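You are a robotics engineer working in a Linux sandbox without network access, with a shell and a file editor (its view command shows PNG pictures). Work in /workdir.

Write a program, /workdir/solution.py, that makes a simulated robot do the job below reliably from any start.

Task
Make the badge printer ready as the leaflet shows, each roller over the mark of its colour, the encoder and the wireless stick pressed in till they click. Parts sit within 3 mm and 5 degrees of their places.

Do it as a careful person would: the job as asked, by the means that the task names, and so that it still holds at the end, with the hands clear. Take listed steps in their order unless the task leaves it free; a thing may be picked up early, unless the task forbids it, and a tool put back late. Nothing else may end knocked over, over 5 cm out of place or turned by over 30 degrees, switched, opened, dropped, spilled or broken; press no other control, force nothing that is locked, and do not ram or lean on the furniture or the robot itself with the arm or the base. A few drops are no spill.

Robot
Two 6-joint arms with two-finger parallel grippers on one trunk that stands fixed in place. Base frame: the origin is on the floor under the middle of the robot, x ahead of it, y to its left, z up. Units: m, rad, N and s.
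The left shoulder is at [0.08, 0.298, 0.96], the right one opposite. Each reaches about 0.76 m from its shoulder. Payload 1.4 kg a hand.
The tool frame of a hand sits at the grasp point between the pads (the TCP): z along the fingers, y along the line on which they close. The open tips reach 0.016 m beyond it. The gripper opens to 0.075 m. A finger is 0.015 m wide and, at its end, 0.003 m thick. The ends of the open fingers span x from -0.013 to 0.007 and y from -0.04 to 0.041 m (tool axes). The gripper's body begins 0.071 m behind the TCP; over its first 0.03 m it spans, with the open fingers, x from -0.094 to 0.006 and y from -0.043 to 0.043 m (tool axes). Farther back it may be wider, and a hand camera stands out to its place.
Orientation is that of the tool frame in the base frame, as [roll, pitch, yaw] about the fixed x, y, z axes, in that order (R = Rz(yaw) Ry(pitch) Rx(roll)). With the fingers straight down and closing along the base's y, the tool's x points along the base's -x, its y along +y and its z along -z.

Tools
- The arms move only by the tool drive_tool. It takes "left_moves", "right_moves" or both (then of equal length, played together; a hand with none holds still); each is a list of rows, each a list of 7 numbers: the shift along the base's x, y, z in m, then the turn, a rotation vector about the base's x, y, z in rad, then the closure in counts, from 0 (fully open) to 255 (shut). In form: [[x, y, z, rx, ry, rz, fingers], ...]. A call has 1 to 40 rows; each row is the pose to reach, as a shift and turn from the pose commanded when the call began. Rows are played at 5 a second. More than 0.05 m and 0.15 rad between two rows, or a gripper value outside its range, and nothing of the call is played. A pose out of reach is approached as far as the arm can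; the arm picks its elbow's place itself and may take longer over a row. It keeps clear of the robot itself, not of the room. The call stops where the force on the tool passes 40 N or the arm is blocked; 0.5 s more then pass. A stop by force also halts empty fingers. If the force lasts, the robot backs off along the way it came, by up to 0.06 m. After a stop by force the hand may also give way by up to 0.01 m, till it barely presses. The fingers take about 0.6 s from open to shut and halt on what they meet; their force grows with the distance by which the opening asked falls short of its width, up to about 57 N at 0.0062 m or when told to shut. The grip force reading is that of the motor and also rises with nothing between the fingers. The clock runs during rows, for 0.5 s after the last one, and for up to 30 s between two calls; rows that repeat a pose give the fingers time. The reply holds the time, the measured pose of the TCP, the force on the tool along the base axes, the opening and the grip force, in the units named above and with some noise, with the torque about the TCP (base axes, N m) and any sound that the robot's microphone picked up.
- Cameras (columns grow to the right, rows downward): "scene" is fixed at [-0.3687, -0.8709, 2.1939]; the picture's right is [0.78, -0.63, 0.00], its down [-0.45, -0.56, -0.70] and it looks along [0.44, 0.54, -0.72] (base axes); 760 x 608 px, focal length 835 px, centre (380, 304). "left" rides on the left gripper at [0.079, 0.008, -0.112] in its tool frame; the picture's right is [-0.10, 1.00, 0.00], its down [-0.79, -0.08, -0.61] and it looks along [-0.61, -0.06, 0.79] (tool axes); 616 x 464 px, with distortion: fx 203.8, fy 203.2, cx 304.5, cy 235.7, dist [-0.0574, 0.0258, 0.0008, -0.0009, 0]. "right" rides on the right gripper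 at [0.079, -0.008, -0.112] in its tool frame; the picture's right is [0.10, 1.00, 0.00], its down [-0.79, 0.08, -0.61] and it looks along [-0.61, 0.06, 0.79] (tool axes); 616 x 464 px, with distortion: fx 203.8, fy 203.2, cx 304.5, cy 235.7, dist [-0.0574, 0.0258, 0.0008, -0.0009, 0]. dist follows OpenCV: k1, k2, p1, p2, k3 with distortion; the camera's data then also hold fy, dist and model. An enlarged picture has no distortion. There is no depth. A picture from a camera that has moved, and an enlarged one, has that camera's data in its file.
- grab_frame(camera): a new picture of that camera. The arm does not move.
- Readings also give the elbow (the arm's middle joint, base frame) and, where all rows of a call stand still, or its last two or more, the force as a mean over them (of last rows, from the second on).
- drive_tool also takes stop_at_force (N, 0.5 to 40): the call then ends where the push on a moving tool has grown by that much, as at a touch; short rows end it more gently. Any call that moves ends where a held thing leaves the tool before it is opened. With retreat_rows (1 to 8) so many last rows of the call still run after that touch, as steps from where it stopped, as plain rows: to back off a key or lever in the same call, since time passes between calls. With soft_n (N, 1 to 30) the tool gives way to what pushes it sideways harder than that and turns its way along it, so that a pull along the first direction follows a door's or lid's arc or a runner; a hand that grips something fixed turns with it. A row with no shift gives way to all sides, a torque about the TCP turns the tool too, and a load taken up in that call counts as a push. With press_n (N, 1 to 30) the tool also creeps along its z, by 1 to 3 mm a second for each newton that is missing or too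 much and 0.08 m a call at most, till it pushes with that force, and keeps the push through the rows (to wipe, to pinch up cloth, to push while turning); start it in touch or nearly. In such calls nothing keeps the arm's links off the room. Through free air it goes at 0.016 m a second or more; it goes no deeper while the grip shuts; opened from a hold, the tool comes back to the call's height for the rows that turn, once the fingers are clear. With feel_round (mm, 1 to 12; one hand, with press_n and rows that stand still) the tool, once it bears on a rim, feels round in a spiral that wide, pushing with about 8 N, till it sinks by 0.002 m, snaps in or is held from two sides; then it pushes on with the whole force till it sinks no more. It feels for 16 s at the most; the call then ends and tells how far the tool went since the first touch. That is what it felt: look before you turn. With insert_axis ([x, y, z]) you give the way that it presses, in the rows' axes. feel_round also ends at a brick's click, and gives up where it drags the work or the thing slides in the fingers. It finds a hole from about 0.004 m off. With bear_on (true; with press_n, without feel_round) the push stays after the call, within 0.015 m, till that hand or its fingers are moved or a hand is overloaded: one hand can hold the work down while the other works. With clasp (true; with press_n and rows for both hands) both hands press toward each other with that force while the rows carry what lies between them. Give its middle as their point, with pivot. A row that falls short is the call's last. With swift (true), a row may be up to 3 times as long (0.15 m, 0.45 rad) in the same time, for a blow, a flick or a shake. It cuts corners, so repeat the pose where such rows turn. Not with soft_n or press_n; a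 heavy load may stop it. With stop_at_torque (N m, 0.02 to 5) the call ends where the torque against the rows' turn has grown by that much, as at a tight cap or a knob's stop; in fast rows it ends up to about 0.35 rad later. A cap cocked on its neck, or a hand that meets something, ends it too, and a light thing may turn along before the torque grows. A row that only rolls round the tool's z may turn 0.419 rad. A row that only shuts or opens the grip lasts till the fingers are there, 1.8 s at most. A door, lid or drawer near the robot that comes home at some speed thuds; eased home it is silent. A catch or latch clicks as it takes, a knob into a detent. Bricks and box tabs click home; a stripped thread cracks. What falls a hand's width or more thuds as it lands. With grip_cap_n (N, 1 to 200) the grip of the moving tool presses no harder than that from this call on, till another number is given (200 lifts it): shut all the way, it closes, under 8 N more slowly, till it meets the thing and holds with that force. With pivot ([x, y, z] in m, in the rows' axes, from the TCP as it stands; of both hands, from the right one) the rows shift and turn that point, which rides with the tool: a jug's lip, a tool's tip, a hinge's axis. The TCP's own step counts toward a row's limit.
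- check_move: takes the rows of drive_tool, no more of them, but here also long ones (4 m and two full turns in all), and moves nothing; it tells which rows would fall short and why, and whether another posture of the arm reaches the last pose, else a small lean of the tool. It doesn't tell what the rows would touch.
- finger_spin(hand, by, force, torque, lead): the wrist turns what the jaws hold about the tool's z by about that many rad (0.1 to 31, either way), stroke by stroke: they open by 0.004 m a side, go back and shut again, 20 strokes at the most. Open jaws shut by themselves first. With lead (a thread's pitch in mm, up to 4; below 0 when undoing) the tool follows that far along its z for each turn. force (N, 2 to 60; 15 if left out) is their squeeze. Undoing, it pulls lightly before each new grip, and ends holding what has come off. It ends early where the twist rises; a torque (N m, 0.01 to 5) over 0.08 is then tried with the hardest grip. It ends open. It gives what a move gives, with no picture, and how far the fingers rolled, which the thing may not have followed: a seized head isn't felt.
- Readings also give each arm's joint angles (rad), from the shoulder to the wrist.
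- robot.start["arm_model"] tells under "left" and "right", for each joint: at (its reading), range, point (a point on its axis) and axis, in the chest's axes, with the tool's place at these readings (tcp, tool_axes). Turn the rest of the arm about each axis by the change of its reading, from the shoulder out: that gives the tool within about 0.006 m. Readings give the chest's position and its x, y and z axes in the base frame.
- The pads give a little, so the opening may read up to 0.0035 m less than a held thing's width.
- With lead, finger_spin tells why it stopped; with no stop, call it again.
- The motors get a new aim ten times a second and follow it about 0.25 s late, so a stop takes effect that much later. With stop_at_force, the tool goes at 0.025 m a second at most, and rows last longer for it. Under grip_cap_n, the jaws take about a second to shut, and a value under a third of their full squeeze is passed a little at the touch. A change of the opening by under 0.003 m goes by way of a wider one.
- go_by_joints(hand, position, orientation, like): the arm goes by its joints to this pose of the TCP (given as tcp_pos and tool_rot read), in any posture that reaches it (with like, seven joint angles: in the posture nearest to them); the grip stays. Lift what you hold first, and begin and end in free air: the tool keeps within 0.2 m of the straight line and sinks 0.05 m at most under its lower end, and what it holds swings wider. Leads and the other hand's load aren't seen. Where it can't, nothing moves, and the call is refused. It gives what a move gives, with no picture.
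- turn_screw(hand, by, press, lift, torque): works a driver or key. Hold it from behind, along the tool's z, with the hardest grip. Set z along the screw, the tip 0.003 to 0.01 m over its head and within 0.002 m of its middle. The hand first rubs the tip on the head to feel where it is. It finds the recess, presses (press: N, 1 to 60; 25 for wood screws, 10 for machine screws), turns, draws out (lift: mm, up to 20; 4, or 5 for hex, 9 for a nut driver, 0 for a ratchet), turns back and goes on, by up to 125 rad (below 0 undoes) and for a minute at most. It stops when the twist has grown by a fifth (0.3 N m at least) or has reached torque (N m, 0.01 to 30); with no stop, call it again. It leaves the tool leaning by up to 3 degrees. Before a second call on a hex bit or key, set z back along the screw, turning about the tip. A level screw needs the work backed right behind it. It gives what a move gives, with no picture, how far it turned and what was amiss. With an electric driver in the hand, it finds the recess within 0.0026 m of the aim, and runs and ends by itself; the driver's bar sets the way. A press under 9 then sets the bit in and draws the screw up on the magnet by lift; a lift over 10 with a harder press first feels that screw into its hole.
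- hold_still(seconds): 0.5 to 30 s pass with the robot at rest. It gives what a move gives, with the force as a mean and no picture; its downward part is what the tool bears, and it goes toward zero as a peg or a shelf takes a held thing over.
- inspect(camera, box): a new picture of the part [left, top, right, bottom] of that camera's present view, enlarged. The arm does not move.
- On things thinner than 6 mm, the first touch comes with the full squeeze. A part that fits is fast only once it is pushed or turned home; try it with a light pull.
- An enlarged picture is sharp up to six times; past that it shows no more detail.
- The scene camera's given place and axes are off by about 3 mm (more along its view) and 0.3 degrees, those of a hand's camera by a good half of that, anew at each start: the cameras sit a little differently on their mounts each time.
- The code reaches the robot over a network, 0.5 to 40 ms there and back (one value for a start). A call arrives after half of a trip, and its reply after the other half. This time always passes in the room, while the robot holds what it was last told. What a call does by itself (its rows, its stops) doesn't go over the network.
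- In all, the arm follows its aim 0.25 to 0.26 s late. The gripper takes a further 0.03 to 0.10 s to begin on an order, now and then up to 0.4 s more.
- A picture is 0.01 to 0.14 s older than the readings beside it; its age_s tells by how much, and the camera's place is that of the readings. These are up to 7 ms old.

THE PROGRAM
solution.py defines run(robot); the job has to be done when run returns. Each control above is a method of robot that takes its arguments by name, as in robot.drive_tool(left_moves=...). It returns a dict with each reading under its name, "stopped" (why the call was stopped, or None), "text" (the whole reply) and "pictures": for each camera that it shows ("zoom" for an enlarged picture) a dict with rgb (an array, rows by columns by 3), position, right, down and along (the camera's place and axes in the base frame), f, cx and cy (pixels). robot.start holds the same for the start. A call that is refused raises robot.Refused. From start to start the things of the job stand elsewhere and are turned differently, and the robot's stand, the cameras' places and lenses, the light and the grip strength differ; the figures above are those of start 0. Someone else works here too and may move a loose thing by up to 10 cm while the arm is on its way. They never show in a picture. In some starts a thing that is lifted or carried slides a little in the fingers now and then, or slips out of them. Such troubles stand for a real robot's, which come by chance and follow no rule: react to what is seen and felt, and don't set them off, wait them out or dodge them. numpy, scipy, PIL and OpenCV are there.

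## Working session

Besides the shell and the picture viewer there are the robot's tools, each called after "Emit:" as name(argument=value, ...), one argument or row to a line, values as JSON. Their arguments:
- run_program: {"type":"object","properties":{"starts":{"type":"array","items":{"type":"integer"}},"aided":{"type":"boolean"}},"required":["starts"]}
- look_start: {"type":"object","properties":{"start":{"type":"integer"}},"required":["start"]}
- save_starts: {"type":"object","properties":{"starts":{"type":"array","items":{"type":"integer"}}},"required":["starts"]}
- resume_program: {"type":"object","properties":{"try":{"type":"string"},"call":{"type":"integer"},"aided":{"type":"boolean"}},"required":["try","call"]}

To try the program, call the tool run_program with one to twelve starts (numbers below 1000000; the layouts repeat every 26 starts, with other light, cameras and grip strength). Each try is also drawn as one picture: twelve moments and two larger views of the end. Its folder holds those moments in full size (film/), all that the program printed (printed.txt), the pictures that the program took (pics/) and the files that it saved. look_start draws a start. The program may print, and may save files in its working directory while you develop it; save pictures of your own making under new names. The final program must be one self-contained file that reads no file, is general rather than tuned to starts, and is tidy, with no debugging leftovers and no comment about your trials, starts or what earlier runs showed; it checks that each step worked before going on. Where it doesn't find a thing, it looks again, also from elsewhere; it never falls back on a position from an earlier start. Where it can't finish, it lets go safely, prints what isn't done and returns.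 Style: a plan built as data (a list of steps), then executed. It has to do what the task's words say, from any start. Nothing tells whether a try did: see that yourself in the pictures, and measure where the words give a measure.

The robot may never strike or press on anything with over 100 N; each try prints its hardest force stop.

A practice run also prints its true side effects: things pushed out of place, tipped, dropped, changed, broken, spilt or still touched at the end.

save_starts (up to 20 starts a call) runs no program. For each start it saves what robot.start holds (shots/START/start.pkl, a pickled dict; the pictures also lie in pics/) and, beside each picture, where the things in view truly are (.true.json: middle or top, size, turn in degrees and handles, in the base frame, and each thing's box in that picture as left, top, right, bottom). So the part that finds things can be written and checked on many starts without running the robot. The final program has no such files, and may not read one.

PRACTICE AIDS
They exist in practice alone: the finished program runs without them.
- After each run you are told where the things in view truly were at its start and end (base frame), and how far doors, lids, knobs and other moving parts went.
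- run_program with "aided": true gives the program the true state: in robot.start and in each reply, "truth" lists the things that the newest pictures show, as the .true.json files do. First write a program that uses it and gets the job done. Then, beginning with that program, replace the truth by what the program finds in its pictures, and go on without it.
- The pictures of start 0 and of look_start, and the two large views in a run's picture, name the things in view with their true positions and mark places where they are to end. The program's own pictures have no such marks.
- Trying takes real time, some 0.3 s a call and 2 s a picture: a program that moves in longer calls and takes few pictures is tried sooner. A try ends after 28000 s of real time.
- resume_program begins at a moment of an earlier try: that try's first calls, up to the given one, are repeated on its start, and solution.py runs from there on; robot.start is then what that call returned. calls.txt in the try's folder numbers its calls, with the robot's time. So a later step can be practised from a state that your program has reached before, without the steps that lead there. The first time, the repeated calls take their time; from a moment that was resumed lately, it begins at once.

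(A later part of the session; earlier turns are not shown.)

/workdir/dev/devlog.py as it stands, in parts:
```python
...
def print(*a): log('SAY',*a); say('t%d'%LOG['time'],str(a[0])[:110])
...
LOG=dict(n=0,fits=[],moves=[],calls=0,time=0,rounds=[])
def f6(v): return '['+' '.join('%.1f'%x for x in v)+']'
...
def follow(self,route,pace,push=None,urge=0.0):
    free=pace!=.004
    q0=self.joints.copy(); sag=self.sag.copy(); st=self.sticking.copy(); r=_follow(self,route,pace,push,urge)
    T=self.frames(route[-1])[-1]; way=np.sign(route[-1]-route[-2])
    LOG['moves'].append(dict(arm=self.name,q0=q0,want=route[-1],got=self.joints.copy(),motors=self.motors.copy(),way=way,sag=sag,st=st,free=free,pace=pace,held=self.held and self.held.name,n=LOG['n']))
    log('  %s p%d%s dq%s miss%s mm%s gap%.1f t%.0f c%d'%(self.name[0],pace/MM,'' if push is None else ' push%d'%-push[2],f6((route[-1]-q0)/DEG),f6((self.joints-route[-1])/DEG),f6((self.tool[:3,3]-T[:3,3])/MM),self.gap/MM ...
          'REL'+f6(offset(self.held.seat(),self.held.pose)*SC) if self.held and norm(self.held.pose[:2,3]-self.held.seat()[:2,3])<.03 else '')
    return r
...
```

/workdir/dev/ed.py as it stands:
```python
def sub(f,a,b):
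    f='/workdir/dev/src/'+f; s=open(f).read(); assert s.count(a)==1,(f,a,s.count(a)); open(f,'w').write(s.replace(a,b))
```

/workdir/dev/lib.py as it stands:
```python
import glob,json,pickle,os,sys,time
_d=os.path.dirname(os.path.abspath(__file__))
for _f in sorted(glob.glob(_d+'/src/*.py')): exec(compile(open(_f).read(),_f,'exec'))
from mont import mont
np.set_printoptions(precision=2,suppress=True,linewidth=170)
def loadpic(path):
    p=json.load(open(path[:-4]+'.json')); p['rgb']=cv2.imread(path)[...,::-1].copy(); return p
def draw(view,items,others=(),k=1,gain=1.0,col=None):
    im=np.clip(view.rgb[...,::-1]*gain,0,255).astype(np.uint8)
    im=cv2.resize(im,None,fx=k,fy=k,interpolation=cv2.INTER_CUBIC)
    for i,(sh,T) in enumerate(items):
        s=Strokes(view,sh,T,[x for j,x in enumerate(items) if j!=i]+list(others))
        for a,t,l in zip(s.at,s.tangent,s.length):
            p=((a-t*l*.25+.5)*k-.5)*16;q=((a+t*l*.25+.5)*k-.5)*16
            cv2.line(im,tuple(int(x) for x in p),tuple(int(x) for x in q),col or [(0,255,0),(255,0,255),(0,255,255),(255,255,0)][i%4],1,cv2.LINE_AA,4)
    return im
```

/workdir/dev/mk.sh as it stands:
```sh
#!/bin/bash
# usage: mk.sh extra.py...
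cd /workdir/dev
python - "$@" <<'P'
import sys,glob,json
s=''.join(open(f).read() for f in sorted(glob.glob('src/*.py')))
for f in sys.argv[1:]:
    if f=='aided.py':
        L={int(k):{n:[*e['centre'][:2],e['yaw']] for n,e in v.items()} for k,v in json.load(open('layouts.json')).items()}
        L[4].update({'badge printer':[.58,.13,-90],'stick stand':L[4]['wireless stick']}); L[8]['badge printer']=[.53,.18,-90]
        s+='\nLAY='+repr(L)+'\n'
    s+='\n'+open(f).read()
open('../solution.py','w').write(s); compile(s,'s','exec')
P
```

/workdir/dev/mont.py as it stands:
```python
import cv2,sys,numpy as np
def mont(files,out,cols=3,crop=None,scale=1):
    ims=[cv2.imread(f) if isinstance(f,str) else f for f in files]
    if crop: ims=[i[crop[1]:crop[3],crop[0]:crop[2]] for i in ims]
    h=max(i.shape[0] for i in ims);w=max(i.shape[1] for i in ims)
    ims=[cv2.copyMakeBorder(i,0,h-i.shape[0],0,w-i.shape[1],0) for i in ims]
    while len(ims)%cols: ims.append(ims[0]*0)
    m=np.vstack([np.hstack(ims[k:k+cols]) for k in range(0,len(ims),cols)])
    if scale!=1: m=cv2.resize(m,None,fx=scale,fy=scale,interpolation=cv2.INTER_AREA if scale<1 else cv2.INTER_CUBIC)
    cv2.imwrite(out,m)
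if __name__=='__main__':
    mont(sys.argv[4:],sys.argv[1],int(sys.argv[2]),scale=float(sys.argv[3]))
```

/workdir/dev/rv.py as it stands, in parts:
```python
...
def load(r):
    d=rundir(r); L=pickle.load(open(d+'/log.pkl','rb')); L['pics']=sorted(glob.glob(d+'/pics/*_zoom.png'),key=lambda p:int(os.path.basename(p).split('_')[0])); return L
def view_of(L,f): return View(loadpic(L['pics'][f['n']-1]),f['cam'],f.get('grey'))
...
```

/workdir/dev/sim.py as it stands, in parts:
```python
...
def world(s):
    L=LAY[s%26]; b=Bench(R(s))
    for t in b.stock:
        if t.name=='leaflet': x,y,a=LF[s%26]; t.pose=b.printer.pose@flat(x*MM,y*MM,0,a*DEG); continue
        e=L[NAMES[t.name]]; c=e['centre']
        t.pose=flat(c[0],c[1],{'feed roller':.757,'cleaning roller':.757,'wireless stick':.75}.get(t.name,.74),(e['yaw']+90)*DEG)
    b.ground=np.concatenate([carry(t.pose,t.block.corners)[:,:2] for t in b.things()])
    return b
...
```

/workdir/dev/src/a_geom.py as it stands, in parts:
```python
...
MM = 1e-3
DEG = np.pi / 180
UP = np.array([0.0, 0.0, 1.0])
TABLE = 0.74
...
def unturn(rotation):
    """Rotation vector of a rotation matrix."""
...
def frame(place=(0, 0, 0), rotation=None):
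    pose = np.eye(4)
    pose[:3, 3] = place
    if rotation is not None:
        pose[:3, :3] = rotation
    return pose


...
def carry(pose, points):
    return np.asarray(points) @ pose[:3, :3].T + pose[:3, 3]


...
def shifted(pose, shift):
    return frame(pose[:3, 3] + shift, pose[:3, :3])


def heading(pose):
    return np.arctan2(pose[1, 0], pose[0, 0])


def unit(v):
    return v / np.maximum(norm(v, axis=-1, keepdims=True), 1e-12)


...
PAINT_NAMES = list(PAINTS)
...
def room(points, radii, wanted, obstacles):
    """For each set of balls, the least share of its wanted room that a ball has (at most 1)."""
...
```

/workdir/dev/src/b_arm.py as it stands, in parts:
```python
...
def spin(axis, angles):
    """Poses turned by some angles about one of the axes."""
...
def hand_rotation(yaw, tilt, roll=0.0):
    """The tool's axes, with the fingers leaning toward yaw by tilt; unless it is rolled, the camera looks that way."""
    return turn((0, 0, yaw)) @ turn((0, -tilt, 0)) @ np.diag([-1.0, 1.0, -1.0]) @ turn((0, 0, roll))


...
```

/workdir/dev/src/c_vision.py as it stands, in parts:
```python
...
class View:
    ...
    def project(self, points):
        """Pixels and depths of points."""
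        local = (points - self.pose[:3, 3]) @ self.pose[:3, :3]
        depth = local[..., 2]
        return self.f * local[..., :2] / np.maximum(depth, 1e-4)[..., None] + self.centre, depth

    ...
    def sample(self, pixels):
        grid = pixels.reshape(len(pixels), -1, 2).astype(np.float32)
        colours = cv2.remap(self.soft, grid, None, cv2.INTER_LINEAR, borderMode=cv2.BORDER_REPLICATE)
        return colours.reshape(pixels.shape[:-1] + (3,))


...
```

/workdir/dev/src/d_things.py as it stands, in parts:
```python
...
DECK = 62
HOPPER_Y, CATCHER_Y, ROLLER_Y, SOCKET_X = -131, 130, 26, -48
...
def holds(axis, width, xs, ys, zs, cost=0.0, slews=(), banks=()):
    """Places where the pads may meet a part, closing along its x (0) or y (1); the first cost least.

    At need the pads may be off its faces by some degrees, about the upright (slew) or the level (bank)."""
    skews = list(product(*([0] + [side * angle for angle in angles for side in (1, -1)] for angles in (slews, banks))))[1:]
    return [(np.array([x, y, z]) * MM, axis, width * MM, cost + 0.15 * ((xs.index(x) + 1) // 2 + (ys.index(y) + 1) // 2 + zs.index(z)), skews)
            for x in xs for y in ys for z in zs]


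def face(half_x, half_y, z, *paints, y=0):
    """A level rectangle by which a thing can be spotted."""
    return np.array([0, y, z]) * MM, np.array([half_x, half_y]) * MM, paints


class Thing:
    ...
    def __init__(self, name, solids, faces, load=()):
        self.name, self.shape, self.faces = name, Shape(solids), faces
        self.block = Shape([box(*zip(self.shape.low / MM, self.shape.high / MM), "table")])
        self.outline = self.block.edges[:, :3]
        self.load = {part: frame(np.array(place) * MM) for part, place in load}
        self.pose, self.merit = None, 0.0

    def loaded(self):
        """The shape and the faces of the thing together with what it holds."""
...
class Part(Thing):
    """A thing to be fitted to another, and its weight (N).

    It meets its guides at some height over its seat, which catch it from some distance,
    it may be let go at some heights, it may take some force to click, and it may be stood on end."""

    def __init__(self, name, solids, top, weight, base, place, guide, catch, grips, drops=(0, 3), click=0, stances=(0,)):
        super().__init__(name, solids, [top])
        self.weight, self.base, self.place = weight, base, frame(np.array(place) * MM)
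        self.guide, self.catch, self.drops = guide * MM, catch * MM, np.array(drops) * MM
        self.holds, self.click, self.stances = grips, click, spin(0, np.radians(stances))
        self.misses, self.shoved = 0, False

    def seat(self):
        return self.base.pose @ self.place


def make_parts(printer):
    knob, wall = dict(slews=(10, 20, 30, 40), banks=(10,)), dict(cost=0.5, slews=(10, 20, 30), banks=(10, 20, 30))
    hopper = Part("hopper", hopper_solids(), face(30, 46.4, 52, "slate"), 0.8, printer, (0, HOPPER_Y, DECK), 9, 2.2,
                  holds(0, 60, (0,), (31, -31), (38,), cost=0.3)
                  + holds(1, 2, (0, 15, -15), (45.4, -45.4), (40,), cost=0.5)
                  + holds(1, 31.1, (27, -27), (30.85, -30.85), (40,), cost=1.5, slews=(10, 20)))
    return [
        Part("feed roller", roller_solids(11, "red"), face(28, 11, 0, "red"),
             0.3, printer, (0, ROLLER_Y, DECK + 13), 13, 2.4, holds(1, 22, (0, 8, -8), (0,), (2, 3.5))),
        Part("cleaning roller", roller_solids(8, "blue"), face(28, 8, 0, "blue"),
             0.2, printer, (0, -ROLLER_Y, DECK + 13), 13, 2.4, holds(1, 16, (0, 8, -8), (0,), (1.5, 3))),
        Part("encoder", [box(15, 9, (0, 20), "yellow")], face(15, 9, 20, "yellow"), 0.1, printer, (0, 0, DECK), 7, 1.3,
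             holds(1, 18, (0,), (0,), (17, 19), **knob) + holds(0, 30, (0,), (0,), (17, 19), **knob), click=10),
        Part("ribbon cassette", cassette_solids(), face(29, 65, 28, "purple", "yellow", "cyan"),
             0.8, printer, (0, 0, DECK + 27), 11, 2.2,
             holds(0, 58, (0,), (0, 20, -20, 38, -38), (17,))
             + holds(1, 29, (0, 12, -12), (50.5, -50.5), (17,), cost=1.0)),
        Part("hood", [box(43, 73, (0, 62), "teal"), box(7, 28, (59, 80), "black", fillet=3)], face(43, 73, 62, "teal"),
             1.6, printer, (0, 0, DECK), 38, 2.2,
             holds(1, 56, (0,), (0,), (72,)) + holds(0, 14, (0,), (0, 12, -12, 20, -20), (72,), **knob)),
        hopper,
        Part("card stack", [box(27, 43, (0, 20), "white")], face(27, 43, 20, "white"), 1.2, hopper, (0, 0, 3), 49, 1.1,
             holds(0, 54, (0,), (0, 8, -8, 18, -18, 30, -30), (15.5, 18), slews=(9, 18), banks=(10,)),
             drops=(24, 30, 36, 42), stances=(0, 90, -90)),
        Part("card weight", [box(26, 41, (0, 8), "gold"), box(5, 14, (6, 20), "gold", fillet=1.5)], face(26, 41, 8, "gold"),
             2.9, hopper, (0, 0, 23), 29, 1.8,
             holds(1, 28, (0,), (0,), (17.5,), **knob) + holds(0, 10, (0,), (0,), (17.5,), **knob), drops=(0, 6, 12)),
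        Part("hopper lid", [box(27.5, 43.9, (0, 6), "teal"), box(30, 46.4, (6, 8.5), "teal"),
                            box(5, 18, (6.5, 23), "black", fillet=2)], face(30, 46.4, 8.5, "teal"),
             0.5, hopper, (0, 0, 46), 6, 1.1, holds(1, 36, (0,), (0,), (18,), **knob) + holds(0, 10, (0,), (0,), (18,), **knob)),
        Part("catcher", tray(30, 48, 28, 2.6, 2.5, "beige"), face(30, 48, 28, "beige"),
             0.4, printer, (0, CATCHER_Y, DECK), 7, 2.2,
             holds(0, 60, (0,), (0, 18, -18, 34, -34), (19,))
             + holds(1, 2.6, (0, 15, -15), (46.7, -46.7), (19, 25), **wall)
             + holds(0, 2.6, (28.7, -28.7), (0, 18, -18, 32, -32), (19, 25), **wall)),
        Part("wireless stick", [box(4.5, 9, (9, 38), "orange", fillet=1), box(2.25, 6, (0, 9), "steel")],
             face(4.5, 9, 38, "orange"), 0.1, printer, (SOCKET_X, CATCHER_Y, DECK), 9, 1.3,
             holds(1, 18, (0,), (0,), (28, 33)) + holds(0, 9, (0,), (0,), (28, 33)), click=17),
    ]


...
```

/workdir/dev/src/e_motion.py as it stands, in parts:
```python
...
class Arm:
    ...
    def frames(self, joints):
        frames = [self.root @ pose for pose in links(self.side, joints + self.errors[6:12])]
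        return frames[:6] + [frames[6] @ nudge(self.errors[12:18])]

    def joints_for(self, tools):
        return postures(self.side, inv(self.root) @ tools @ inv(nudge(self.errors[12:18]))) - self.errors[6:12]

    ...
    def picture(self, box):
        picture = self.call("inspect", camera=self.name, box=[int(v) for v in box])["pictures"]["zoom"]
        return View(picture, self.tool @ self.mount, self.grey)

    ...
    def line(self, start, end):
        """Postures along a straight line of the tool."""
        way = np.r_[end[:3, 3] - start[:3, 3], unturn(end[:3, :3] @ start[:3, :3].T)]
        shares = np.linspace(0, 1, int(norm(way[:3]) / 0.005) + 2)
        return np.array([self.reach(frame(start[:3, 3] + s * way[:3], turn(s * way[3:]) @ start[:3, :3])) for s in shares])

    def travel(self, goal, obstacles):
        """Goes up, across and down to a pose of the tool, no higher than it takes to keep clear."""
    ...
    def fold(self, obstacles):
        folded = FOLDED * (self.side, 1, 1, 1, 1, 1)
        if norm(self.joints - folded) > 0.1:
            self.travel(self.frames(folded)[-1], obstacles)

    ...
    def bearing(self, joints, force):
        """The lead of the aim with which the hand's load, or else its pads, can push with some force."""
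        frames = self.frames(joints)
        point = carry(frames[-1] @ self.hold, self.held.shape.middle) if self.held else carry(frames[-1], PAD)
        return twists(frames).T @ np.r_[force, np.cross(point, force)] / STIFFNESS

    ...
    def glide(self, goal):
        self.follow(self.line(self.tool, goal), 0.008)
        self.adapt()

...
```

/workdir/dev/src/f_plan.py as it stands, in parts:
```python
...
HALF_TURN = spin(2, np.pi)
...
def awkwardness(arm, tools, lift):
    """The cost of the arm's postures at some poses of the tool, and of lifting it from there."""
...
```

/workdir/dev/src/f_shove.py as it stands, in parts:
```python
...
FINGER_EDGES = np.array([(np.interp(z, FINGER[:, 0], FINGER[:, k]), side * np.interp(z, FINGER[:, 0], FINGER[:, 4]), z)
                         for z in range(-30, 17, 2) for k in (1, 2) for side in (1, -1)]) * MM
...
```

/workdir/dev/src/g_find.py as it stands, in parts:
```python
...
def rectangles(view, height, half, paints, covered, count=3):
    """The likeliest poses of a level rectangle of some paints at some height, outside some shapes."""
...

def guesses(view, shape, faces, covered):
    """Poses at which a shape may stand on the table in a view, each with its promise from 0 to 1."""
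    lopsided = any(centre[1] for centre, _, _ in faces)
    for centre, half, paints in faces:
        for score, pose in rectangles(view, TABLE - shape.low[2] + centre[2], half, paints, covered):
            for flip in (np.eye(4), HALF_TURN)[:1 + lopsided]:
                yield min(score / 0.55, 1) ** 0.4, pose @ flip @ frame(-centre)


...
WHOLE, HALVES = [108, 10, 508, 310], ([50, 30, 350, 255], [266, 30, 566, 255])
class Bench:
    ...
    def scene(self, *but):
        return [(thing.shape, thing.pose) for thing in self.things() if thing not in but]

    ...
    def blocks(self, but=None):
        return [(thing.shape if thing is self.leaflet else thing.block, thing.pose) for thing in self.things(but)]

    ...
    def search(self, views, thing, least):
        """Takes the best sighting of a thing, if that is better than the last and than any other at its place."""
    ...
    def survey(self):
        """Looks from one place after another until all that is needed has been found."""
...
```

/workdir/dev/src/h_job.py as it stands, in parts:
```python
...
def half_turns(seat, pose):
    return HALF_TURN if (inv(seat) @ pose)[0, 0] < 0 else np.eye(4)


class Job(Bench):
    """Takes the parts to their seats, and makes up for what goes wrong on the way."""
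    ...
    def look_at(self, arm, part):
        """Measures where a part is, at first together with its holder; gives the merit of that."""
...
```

```bash
cd /workdir/dev; cat > exp10.py <<'E'

def run(robot):
  try:
    job=Job(robot); job.survey(); arm=job.arms[1]; part=job.parts['card stack']; job.arms[0].fold(job.blocks())
    def look():
        view=arm.picture(WHOLE); part.merit=0; before=part.pose; job.search([(arm,view)],part,.3); job.look_at(arm,part); part.pose=part.pose@half_turns(before,part.pose)
    for tilt,roll,force,tang in [(65,65,4,0),(65,65,9,0),(65,65,9,.5),(65,100,9,.5),(65,35,9,.5),(65,0,9,.5),(55,65,9,.5),(65,65,15,.5),(55,-65,9,.5),(55,90,6,.5)]:
        inward=unit(np.array([.06,-.3,0])-part.pose[:3,3]*(1,1,0)); base=np.arctan2(-inward[1],-inward[0])
        R=hand_rotation(base,tilt*DEG,roll*DEG); P=FINGER_EDGES@R.T; low=P[P[:,2]<P[:,2].min()+.0005].mean(0)
        T=frame(part.pose[:3,3]+UP*.02-inward*.008-low,R)
        c=awkwardness(arm,T,.03); r=arm.room(arm.joints_for(shifted(T,UP*.003))[None],0,job.scene())[0]
        if not np.isfinite(c) or r<.3: say(tilt,roll,'skip',c,r); continue
        rel=inv(part.pose)@T; arm.opening=0
        arm.travel(shifted(T,UP*.045),job.blocks()); look(); before=part.pose
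        arm.glide(shifted(part.pose@rel,UP*.008)); arm.glide(shifted(part.pose@rel,-UP*.001)); T0=arm.tool
        tr=[]
        sag=arm.sag.copy(); arm.sag=sag+arm.bearing(arm.joints,force*(tang*inward-UP))
        arm.follow(arm.line(arm.tool,shifted(part.pose@rel,inward*.025)),.004); arm.sag=sag
        d=(arm.tool-T0)[:3,3]/MM; dt=(carry(arm.tool,low@R)-carry(T0,low@R))/MM
        arm.follow(arm.line(arm.tool,shifted(arm.tool,UP*.01)),.008); arm.glide(shifted(before@rel,UP*.045)); look()
        say(tilt,roll,force,tang,'tip',f6([dt@inward,dt[2]]),'moved',f6([(part.pose-before)[:3,3]@inward/MM,(heading(part.pose)-heading(before))/DEG]),'r%.0f'%(norm(part.pose[:2,3]-(.06,-.3))/MM))
  except Exception: say(traceback.format_exc()[-600:])
  finally: pickle.dump({k:v for k,v in LOG.items() if k!='job'},open('log.pkl','wb'))
E
./mk.sh devlog.py exp10.py
```

```text
(no output)
```

Emit:
run_program(
  starts=[8],
)

```text
start 8: the program ran to its end; ended at 57 s after 21 calls; force stops 0; side effects: none; picture: runs/025_start8/film.png
truly, at the start (base frame, m): feed roller middle [0.34, 0.247, 0.757], turned -119.0 degrees; cleaning roller middle [0.363, 0.289, 0.757], turned -119.0 degrees; ribbon cassette middle [0.361, 0.505, 0.754], turned -145.0 degrees; printer hood middle [0.584, 0.48, 0.78], turned -72.0 degrees; card hopper middle [0.525, -0.152, 0.766], turned -26.0 degrees; blank card stack middle [0.793, -0.162, 0.75], turned -61.0 degrees; card weight middle [0.401, -0.257, 0.75], turned 28.0 degrees; hopper lid middle [0.32, -0.008, 0.751], turned 163.0 degrees; card catcher middle [0.62, -0.267, 0.754], turned -1.0 degrees; card encoder middle [0.483, 0.471, 0.75], turned -65.0 degrees; wireless stick middle [0.39, 0.131, 0.769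], turned -85.0 degrees; roller rest middle [0.351, 0.268, 0.752], turned -119.0 degrees; stick stand middle [0.39, 0.131, 0.749], turned -85.0 degrees
truly, at the end (base frame, m): feed roller middle [0.34, 0.247, 0.757], turned -119.0 degrees; cleaning roller middle [0.363, 0.289, 0.757], turned -119.0 degrees; ribbon cassette middle [0.361, 0.505, 0.754], turned -145.0 degrees; printer hood middle [0.584, 0.48, 0.78], turned -72.0 degrees; card hopper middle [0.525, -0.152, 0.766], turned -26.0 degrees; blank card stack middle [0.793, -0.162, 0.75], turned -61.0 degrees; card weight middle [0.401, -0.257, 0.75], turned 28.0 degrees; hopper lid middle [0.32, -0.008, 0.751], turned 163.0 degrees; card catcher middle [0.62, -0.267, 0.754], turned -1.0 degrees; card encoder middle [0.483, 0.471, 0.75], turned -65.0 degrees; wireless stick middle [0.39, 0.131, 0.769], turned -85.0 degrees; roller rest middle [0.351, 0.268, 0.752], turned -119.0 degrees; stick stand middle [0.39, 0.131, 0.749], turned -85.0 degrees; badge printer middle [0.53, 0.18, 0.79], turned -90.0 degrees
65 65 skip inf 1.0
65 65 skip inf 1.0
65 65 skip inf 1.0
65 100 skip inf 0.7162558587667234
65 35 skip inf 0.3293037997768665
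65 0 skip inf -0.758382808721078
55 65 skip inf 1.0
65 65 skip inf 1.0
55 -65 skip inf -0.19866321235895157
55 90 skip inf 1.0
```

```bash
cd /workdir/dev; python - <<'E'
s=open('exp10.py').read()
old=s[s.index("        R=hand_rotation(base"):s.index("        if not np.isfinite(c)")]
new='''        opts=[]
        for az in range(-30,31,5):
            R=hand_rotation(base+az*DEG,tilt*DEG,roll*DEG); P=FINGER_EDGES@R.T; low=P[P[:,2]<P[:,2].min()+.0005].mean(0)
            T=frame(part.pose[:3,3]+UP*.02-low,R); opts.append((float(awkwardness(arm,T,.03)),az,R,low,T))
        c,az,R,low,T=min(opts,key=lambda o:o[0]); r=arm.room(arm.joints_for(shifted(T,UP*.003))[None],0,job.scene())[0]
'''
s=s.replace(old,new).replace("[(65,65,4,0),(65,65,9,0),(65,65,9,.5),(65,100,9,.5),(65,35,9,.5),(65,0,9,.5),(55,65,9,.5),(65,65,15,.5),(55,-65,9,.5),(55,90,6,.5)]","[(70,65,4,0),(70,65,9,0),(70,65,9,.5),(65,100,9,.5),(65,35,9,.5),(65,65,15,.5),(55,65,9,.5),(55,20,9,.5),(55,90,6,.5),(45,40,4,.5),(45,40,9,.5)]").replace("inward*.025","inward*.02")
open('exp10.py','w').write(s)
E
./mk.sh devlog.py exp10.py
```

```text
(no output)
```

Emit:
run_program(
  starts=[8],
  aided=true,
)

```text
start 8: the program ran to its end; ended at 77 s after 27 calls; force stops 0; side effects: printer cards is still touched; picture: runs/026_start8/film.png
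truly, at the start (base frame, m): feed roller middle [0.34, 0.247, 0.757], turned -119.0 degrees; cleaning roller middle [0.363, 0.289, 0.757], turned -119.0 degrees; ribbon cassette middle [0.361, 0.505, 0.754], turned -145.0 degrees; printer hood middle [0.584, 0.48, 0.78], turned -72.0 degrees; card hopper middle [0.525, -0.152, 0.766], turned -26.0 degrees; blank card stack middle [0.793, -0.162, 0.75], turned -61.0 degrees; card weight middle [0.401, -0.257, 0.75], turned 28.0 degrees; hopper lid middle [0.32, -0.008, 0.751], turned 163.0 degrees; card catcher middle [0.62, -0.267, 0.754], turned -1.0 degrees; card encoder middle [0.483, 0.471, 0.75], turned -65.0 degrees; wireless stick middle [0.39, 0.131, 0.769], turned -85.0 degrees; roller rest middle [0.351, 0.268, 0.752], turned -119.0 degrees; stick stand middle [0.39, 0.131, 0.749], turned -85.0 degrees
truly, at the end (base frame, m): feed roller middle [0.34, 0.247, 0.757], turned -119.0 degrees; cleaning roller middle [0.363, 0.289, 0.757], turned -119.0 degrees; ribbon cassette middle [0.361, 0.505, 0.754], turned -145.0 degrees; printer hood middle [0.584, 0.48, 0.78], turned -72.0 degrees; card hopper middle [0.525, -0.152, 0.766], turned -26.0 degrees; blank card stack middle [0.772, -0.166, 0.75], turned -61.0 degrees; card weight middle [0.401, -0.257, 0.75], turned 28.0 degrees; hopper lid middle [0.32, -0.008, 0.751], turned 163.0 degrees; card catcher middle [0.617, -0.268, 0.754], turned 0.0 degrees; card encoder middle [0.483, 0.471, 0.75], turned -65.0 degrees; wireless stick middle [0.39, 0.131, 0.769], turned -85.0 degrees; printer leaflet middle [0.725, 0.132, 0.873], turned -85.0 degrees; roller rest middle [0.351, 0.268, 0.752], turned -119.0 degrees; badge printer middle [0.53, 0.18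, 0.79], turned -90.0 degrees; stick stand middle [0.39, 0.131, 0.749], turned -85.0 degrees
70 65 skip 2.095130301600915 -0.39121562242507935
70 65 skip 2.095130301600915 -0.39121562242507935
70 65 skip 2.095130301600915 -0.39121562242507935
.py", line 2090, in follow
    q0=self.joints.copy(); sag=self.sag.copy(); st=self.sticking.copy(); r=_follow(self,route,pace,push,urge)
                                                                           ~~~~~~~^^^^^^^^^^^^^^^^^^^^^^^^^^^
  File "solution.py", line 1058, in follow
    self.drive(aims + [rest], pace > 0.015)
    ~~~~~~~~~~^^^^^^^^^^^^^^^^^^^^^^^^^^^^^
  File "solution.py", line 1028, in drive
    raise Trouble(reply["stopped"])
<run_path>.Trouble: stopped in row 27 (right hand): the arm was blocked (hand on something outside); the commanded pose is now the measured one
```

```bash
cd /workdir/dev; tail -12 ../runs/026_start8/log.txt | cut -c1-250; tail -3 ../runs/026_start8/calls.txt | cut -c1-400; grep -h "blocked" ../runs/*/log.txt | cut -c1-150 | sort | uniq -c | sort -rn | head; cat > t51.py <<'E'
from sim import *
b=world(8); arm=b.arms[1]
for q in ([10,85,26,5,14,100],[6,73,32,41,7,102],[7,69,40,30,9,41]):
  q=np.radians(q); T=arm.frames(q)[-1]; inward=unit(np.array([.06,-.3,0])-T[:3,3]*(1,1,0))
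  for F in ((9,.5),(4,.65),(6,.7),(6,.5),(7,.7)):
    d=arm.bearing(q,F[0]*(F[1]*inward-UP)); T2=arm.frames(q+d)[-1]; print(F,np.round(d/DEG,1),np.round((T2-T)[:3,3]/MM), np.round(norm(unturn(inv(T)@T2))/DEG,1))
E
python t51.py
```

```text
    pic12 stick stand q0.74 n28 d[0.1 0.4 -0.3 -0.0 -0.1 -0.7] sd[0.8 1.4 1.1 0.2 0.3 1.6]
    pic9 encoder q0.63 n7 d[0.1 -0.1 -0.0 -0.0 0.0 -0.3] sd[1.2 0.7 0.9 0.2 0.3 3.6]
    pic9 hopper lid q0.54 n6 d[0.0 0.1 -0.1 -0.0 -0.0 -0.0] sd[0.8 0.7 1.1 0.2 0.2 0.6]
    pic9 hopper lid q0.55 n6 d[0.1 0.5 -0.1 -0.1 -0.0 -0.1] sd[4.7 6.4 5.8 0.6 0.6 0.8]
ROUND [9, 10, 11, 12] prin1.00 leaf0.60 rest0.66 stan0.73 enco0.52 cass0.60 hood0.75 hopp0.64 stac0.55 weig0.52 lid0.54 catc0.67
FOUND printer [530.3 180.5 -0.4], leaflet [729.5 128.5 3.5], roller rest [350.2 274.4 -29.7], stick stand [387.8 137.9 5.1], feed roller [338.3 253.5 -29.7], cleaning roller [362.1 295.2 -29.7], encoder [484.7 477.0 24.0], ribbon cassette [361.6 511.
  l p28 dq[28.2 -8.8 29.1 -18.7 -6.8 -19.1] miss[-0.1 -0.2 0.1 0.1 0.2 -0.1] mm[0.3 -1.3 0.2] gap0.0 t59 c21 
  r p28 dq[-16.9 67.5 -31.8 -87.8 1.7 76.2] miss[0.1 0.1 0.4 0.6 0.1 -0.1] mm[-2.8 0.3 -6.7] gap0.0 t66 c22 
    pic14 card stack q0.65 n42 d[0.1 -0.2 -0.2 0.2 -0.3 -0.1] sd[0.6 1.1 1.1 0.5 0.4 0.5]
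  r p8 dq[-0.5 6.1 -7.2 -0.2 -0.8 0.4] miss[0.1 0.0 0.0 0.3 0.1 -0.1] mm[-0.9 0.5 -2.1] gap0.0 t69 c25 
  r p8 dq[-0.1 1.7 -1.5 -0.6 -0.1 0.1] miss[0.1 -0.3 0.2 0.0 0.1 -0.1] mm[-0.3 1.5 1.3] gap0.0 t70 c26 
   !! ['stopped in row 27 (right hand): the arm was blocked (hand on something outside); the commanded pose is now the measured one']
25 68.8 s drive_tool
26 70.5 s drive_tool
27 76.9 s drive_tool
      3 SAY card stack: stopped in row 12 (right hand): the arm was blocked (hand on something outside); the commanded pose is now the measured one
      3    !! ['stopped in row 12 (right hand): the arm was blocked (hand on something outside); the commanded pose is now the measured one']
      2 SAY card stack: stopped in row 15 (right hand): the arm was blocked (hand on something outside); the commanded pose is now the measured one
      2 SAY card stack: stopped in row 14 (right hand): the arm was blocked (hand on something outside); the commanded pose is now the measured one
      2 SAY card stack: stopped in row 13 (right hand): the arm was blocked (hand on something outside); the commanded pose is now the measured one
      2    !! ['stopped in row 15 (right hand): the arm was blocked (hand on something outside); the commanded pose is now the measured one']
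      2    !! ['stopped in row 14 (right hand): the arm was blocked (hand on something outside); the commanded pose is now the measured one']
      2    !! ['stopped in row 13 (right hand): the arm was blocked (hand on something outside); the commanded pose is now the measured one']
      1 SAY card stack: stopped in row 9 (right hand): the arm was blocked (hand on something outside); the commanded pose is now the measured one
      1 SAY card stack: stopped in row 21 (right hand): the arm was blocked (hand on something outside); the commanded pose is now the measured one
(9, 0.5) [-0.   5.3  3.7 13.4  0.  -2.3] [ -71.  -12. -139.] 23.0
(4, 0.65) [-0.   2.4  1.7  6.3  0.  -1.1] [-28.  -5. -67.] 10.7
(6, 0.7) [-0.   3.7  2.6  9.6  0.  -1.6] [ -47.   -8. -101.] 16.4
(6, 0.5) [-0.   3.5  2.4  9.   0.  -1.5] [-43.  -8. -95.] 15.3
(7, 0.7) [-0.   4.3  3.  11.2  0.  -1.9] [ -56.  -10. -116.] 19.1
(9, 0.5) [-0.   4.8  3.4 11.9  0.7 -2. ] [-84. -11. -94.] 20.4
(4, 0.65) [-0.   2.2  1.6  5.9  0.3 -1. ] [-38.  -5. -48.] 9.9
(6, 0.7) [-0.   3.4  2.5  9.2  0.4 -1.6] [-61.  -7. -71.] 15.4
(6, 0.5) [-0.   3.2  2.3  7.9  0.5 -1.3] [-54.  -7. -66.] 13.6
(7, 0.7) [-0.   3.9  2.9 10.7  0.5 -1.8] [-72.  -9. -81.] 17.9
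(9, 0.5) [-0.   4.7  3.4 11.6  0.  -1.3] [-84. -11. -86.] 19.9
(4, 0.65) [-0.   2.2  1.6  5.8  0.  -0.7] [-39.  -5. -45.] 9.8
(6, 0.7) [-0.   3.3  2.5  9.1  0.  -1. ] [-62.  -8. -66.] 15.1
(6, 0.5) [-0.   3.1  2.3  7.7  0.  -0.9] [-54.  -7. -61.] 13.3
(7, 0.7) [-0.   3.8  2.9 10.6  0.  -1.2] [-73. -10. -75.] 17.6
```

```bash
cd /workdir/dev; sed -n '349,353p;398,405p' ../runs/024_start63/log.txt | cut -c1-200; cat rv.py; python rv.py ../runs/024_start63 78r 79r 88r 89r 90r 91r
```

```text
SHOVE encoder left top from [708.7 413.8 50.5] to [713.6 443.4 50.5] at [0.0 0.0 20.0] tilt59 [ 19.  72.  55.  -2.  19. -77.] c191 1s
  l p28 dq[8.1 -4.3 30.8 -41.1 9.5 -120.0] miss[0.1 0.2 -1.1 1.0 -0.0 -0.1] mm[2.0 1.8 2.4] gap0.0 t449 c193 
    pic78 encoder q0.65 n37 d[-0.8 -0.6 -1.2 0.1 -0.4 -0.0] sd[2.2 2.4 1.4 0.3 0.3 0.9]
  l p8 dq[-0.5 4.5 1.0 -5.8 -0.9 -0.1] miss[0.0 0.3 0.0 0.2 0.0 -0.2] mm[-1.6 -0.1 -4.1] gap0.0 t452 c195 
SAY encoder: it is not where it was
SHOVE encoder left side from [704.5 411.4 50.3] to [718.9 403.9 81.5] at [-10.5 9.0 8.0] tilt50 [ 22.  79.  34.  29.  29. -60.] c209 1s
  r p28 dq[-77.8 -10.4 31.5 -16.2 -2.5 -27.8] miss[-0.1 -0.1 0.2 -0.2 -0.0 -0.5] mm[-0.4 -0.4 -0.2] gap0.0 t491 c210 
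  l p28 dq[0.7 60.0 -32.5 -56.8 25.6 -81.0] miss[0.1 -0.2 0.4 -0.1 -0.6 0.1] mm[-0.9 2.3 -1.3] gap0.0 t497 c211 
    pic89 encoder q0.68 n27 d[2.5 -2.4 0.1 -0.1 0.0 -0.5] sd[1.8 1.9 1.4 0.3 0.3 3.6]
  l p8 dq[-0.0 5.1 -2.9 -2.0 1.0 0.5] miss[0.1 -0.2 0.0 -0.3 -0.2 -0.0] mm[1.2 1.6 2.1] gap0.0 t500 c213 
    pic90 encoder q0.30 n2 d[0.4 0.4 0.1 -0.0 -0.0 0.1] sd[1.1 1.1 0.9 0.3 0.3 0.6]
    pic90 encoder q0.31 n2 d[0.2 0.5 0.2 -0.0 -0.0 0.0] sd[3.7 3.7 3.6 0.7 0.7 0.8]
SAY encoder: it is not where it was
# review of a run: python rv.py RUN pic[:name] ...
from lib import *
def shapes():
    pr=make_printer(); ps=make_parts(pr); S={t.name:t.shape for t in [pr,make_leaflet()]+ps+make_holders({p.name:p for p in ps})}; S['body']=HAND_BODY
    for g in range(77): S[g]=fingers(g)
    return S
SH=shapes()
def rundir(r): return '/workdir/runs/'+r if os.path.isdir('/workdir/runs/'+r) else sorted(glob.glob('/workdir/runs/%s*'%r))[0]
def load(r):
    d=rundir(r); L=pickle.load(open(d+'/log.pkl','rb')); L['pics']=sorted(glob.glob(d+'/pics/*_zoom.png'),key=lambda p:int(os.path.basename(p).split('_')[0])); return L
def view_of(L,f): return View(loadpic(L['pics'][f['n']-1]),f['cam'],f.get('grey'))
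def others_of(f): return [(SH[n],T) for n,T in f['others'] if n in SH]
if __name__=='__main__':
    L=load(sys.argv[1]); ims=[]
    for a in sys.argv[2:]:
        n=int(a.rstrip('r')); fs=[f for f in L['fits'] if f['n']==n]
        if not fs or a.endswith('r'): ims.append(cv2.imread(L['pics'][n-1])); continue
        v=view_of(L,fs[0]); im=np.clip(v.rgb[...,::-1]*(200/np.percentile(v.rgb,97)),0,255).astype(np.uint8).copy()
        fs=list({f['name']:f for f in fs[::-1] if f['name'] in SH}.values())
        for i,f in enumerate(fs):
            s=Strokes(View(loadpic(L['pics'][n-1]),f['cam'],f.get('grey')),SH[f['name']],f['pose'],others_of(f))
            for p,t,l in zip(s.at,s.tangent,s.length):
                cv2.line(im,tuple(int(x) for x in (p-t*l*.25)*16),tuple(int(x) for x in (p+t*l*.25)*16),[(0,255,0),(255,0,255),(0,255,255),(255,255,0)][i%4],1,cv2.LINE_AA,4)
        cv2.putText(im,a,(4,16),0,.6,(255,255,255),2); ims.append(im)
    ims=[cv2.resize(i,(616,462)) for i in ims]
    while len(ims)%2 and len(ims)>1: ims.append(ims[0]*0)
    cv2.imwrite('ov.png',np.vstack([np.hstack(ims[i:i+2]) for i in range(0,len(ims),2)]))
```

```bash
cd /workdir/dev; python rv.py 024_start63 78r 79r 89r 90r
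```

```text
(no output)
```

View /workdir/dev/ov.png

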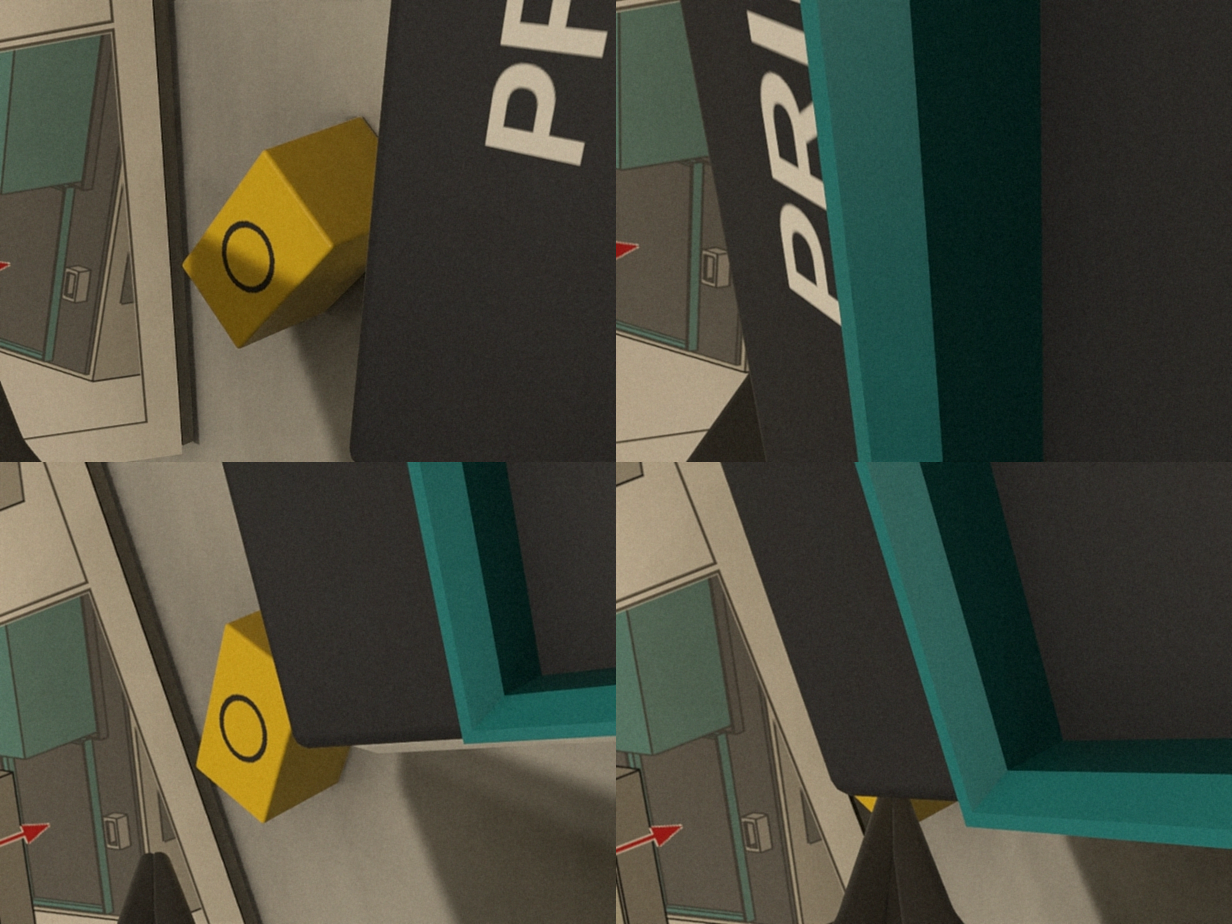

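```bash
cd /workdir/dev; cp -r src src_bak5; cat ed.py; cat lib.py; python rv.py 024_start63 78 89; python - <<'E'
from rv import *
L=load('024_start63')
f=[f for f in L['fits'] if f['n']==78][0]; v=view_of(L,f)
# top view of the encoder's upper face
u=np.linspace(-16,16,321)*MM; g=np.stack(np.meshgrid(u,u),-1); P=np.dstack([g,np.full(g.shape[:2],.02)])
px=v.project(carry(f['pose'],P))[0]; im=v.sample(px)
lum=im.sum(2); dark=(lum<0.5*np.median(lum[100:220,100:220]))&(np.abs(g[...,1])<.0085)&(np.abs(g[...,0])<.014)
r=norm(g[dark]-g[dark].mean(0),axis=1); print(g[dark].mean(0)*1000,np.percentile(r,[3,50,97])*1000)
E
```

```text
def sub(f,a,b):
    f='/workdir/dev/src/'+f; s=open(f).read(); assert s.count(a)==1,(f,a,s.count(a)); open(f,'w').write(s.replace(a,b))
import glob,json,pickle,os,sys,time
_d=os.path.dirname(os.path.abspath(__file__))
for _f in sorted(glob.glob(_d+'/src/*.py')): exec(compile(open(_f).read(),_f,'exec'))
from mont import mont
np.set_printoptions(precision=2,suppress=True,linewidth=170)
def loadpic(path):
    p=json.load(open(path[:-4]+'.json')); p['rgb']=cv2.imread(path)[...,::-1].copy(); return p
def draw(view,items,others=(),k=1,gain=1.0,col=None):
    im=np.clip(view.rgb[...,::-1]*gain,0,255).astype(np.uint8)
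    im=cv2.resize(im,None,fx=k,fy=k,interpolation=cv2.INTER_CUBIC)
    for i,(sh,T) in enumerate(items):
        s=Strokes(view,sh,T,[x for j,x in enumerate(items) if j!=i]+list(others))
        for a,t,l in zip(s.at,s.tangent,s.length):
            p=((a-t*l*.25+.5)*k-.5)*16;q=((a+t*l*.25+.5)*k-.5)*16
            cv2.line(im,tuple(int(x) for x in p),tuple(int(x) for x in q),col or [(0,255,0),(255,0,255),(0,255,255),(255,255,0)][i%4],1,cv2.LINE_AA,4)
    return im
[1.69 0.29] [3.99 5.07 6.7 ]
```

```bash
cd /workdir/dev; python - <<'E'
from ed import sub
# ---- things
sub('d_things.py','''    """Places where the pads may meet a part, closing along its x (0) or y (1); the first cost least.
''','''    """Places where the pads may meet a part, closing along one of its axes; the first cost least.
''')
sub('d_things.py','''    """A level rectangle by which a thing can be spotted."""
    return np.array([0, y, z]) * MM, np.array([half_x, half_y]) * MM, paints
''','''    """A level rectangle by which a thing can be spotted, and the thing's stance."""
    return np.array([0, y, z]) * MM, np.array([half_x, half_y]) * MM, paints, np.eye(4)


def flank(shape, paints, stance):
    """The face that the pieces of some paints turn upward in some stance."""
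    corners = carry(stance, np.concatenate([s.corners for s in shape.solids if PAINT_NAMES[s.paint] in paints]))
    low, high = corners.min(0), corners.max(0)
    return np.r_[(low + high)[:2] / 2, high[2]], (high - low)[:2] / 2, paints, stance
''')
sub('d_things.py','''        self.pose, self.merit = None, 0.0

    def loaded''','''        self.pose, self.merit, self.fallen = None, 0.0, False

    def loaded''')
sub('d_things.py','''    def seat(self):
        return self.base.pose @ self.place
''','''    def seat(self):
        return self.base.pose @ self.place

    def fall(self):
        """From now on the part may lie on other things or, unless it is flat or round, on its side."""
        if not self.fallen and self.tumbles:
            sides = np.array([spin(axis, np.pi / 2) for axis in (0, 1)])
            self.faces = self.faces + [flank(self.shape, self.faces[0][2], stance) for stance in sides]
            self.stances = np.concatenate([self.stances, sides])
        self.fallen = True
''')
sub('d_things.py','''    it may be let go at some heights, it may take some force to click, and it may be stood on end."""

    def __init__(self, name, solids, top, weight, base, place, guide, catch, grips, drops=(0, 3), click=0, stances=(0,)):''',
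'''    it may be let go at some heights, it may take some force to click, and it may be stood on end or tumble."""

    def __init__(self, name, solids, top, weight, base, place, guide, catch, grips,
                 drops=(0, 3), click=0, stances=(0,), tumbles=False):''')
sub('d_things.py','''        self.holds, self.click, self.stances = grips, click, spin(0, np.radians(stances))
        self.misses, self.shoved = 0, False
''','''        self.holds, self.click, self.stances, self.tumbles = grips, click, spin(0, np.radians(stances)), tumbles
        self.misses, self.shoves, self.skids, self.bad_holds = 0, 0, 0, []
''')
sub('d_things.py','''(40,), cost=1.5, slews=(10, 20)))''','''(40,), cost=1.5, slews=(10, 20)), tumbles=True)''')
sub('d_things.py','''             0.3, printer, (0, ROLLER_Y, DECK + 13), 13, 2.4, holds(1, 22, (0, 8, -8), (0,), (2, 3.5))),''',
'''             0.3, printer, (0, ROLLER_Y, DECK + 13), 13, 2.4,
             holds(1, 22, (0, 8, -8), (0,), (2, 3.5)) + holds(0, 56, (0,), (0, 4, -4), (10, 11.5), cost=1.5)),''')
sub('d_things.py','''             0.2, printer, (0, -ROLLER_Y, DECK + 13), 13, 2.4, holds(1, 16, (0, 8, -8), (0,), (1.5, 3))),''',
'''             0.2, printer, (0, -ROLLER_Y, DECK + 13), 13, 2.4,
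             holds(1, 16, (0, 8, -8), (0,), (1.5, 3)) + holds(0, 56, (0,), (0, 4, -4), (9.5, 11), cost=1.5)),''')
sub('d_things.py','''(17, 19), **knob), click=10),''','''(17, 19), **knob),
             click=10, tumbles=True),''')
sub('d_things.py','''slews=(9, 18), banks=(10,)),
             drops=(24, 30, 36, 42), stances=(0, 90, -90)),''','''slews=(9, 18), banks=(10,))
             + holds(2, 20, (12, -12), (0, 20, -20), (10,), cost=1.0),
             drops=(24, 30, 36, 42), stances=(0, 90, -90), tumbles=True),''')
sub('d_things.py','''             holds(1, 18, (0,), (0,), (28, 33)) + holds(0, 9, (0,), (0,), (28, 33)), click=17),''',
'''             holds(1, 18, (0,), (0,), (28, 33)) + holds(0, 9, (0,), (0,), (28, 33))
             + holds(1, 18, (5, -5), (0,), (28, 33), cost=1.5), click=17, tumbles=True),''')

# ---- vision
sub('c_vision.py','''def guesses(view, shape, faces, covered):
    """Poses at which a shape may stand on the table in a view, each with its promise from 0 to 1."""
    lopsided = any(centre[1] for centre, _, _ in faces)
    for centre, half, paints in faces:
        for score, pose in rectangles(view, TABLE - shape.low[2] + centre[2], half, paints, covered):
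            for flip in (np.eye(4), HALF_TURN)[:1 + lopsided]:
                yield min(score / 0.55, 1) ** 0.4, pose @ flip @ frame(-centre)
''','''def guesses(view, shape, faces, covered, floor):
    """Poses at which a shape may rest at some height in a view, each with its promise from 0 to 1."""
    for centre, half, paints, stance in faces:
        bottom, lopsided = carry(stance, shape.corners)[:, 2].min(), norm(centre[:2]) > MM
        for score, pose in rectangles(view, floor - bottom + centre[2], half, paints, covered):
            for flip in (np.eye(4), HALF_TURN)[:1 + lopsided]:
                yield min(score / 0.55, 1) ** 0.4, pose @ flip @ frame(-centre) @ stance
''')
E
grep -n "def guesses" src/*.py; grep -n "HALF_TURN =" src/*.py; grep -n "def limits\|def level_doubt\|def clash\|def rectangles" src/*.py
```

```text
src/g_find.py:50:def guesses(view, shape, faces, covered):
src/f_plan.py:5:HALF_TURN = spin(2, np.pi)
src/g_find.py:8:def rectangles(view, height, half, paints, covered, count=3):
src/g_find.py:59:def limits(across, along, height, tilt, yaw):
src/g_find.py:63:def level_doubt(mm, degrees, pose=np.eye(4)):
src/g_find.py:69:def clash(thing, pose, other):Traceback (most recent call last):
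  File "<stdin>", line 66, in <module>
  File "/workdir/dev/ed.py", line 2, in sub
    f='/workdir/dev/src/'+f; s=open(f).read(); assert s.count(a)==1,(f,a,s.count(a)); open(f,'w').write(s.replace(a,b))
                                                      ^^^^^^^^^^^^^
AssertionError: ('/workdir/dev/src/c_vision.py', 'def guesses(view, shape, faces, covered):\n    """Poses at which a shape may stand on the table in a view, each with its promise from 0 to 1."""\n    lopsided = any(centre[1] for centre, _, _ in faces)\n    for centre, half, paints in faces:\n        for score, pose in rectangles(view, TABLE - shape.low[2] + centre[2], half, paints, covered):\n            for flip in (np.eye(4), HALF_TURN)[:1 + lopsided]:\n                yield min(score / 0.55, 1) ** 0.4, pose @ flip @ frame(-centre)\n', 0)
```

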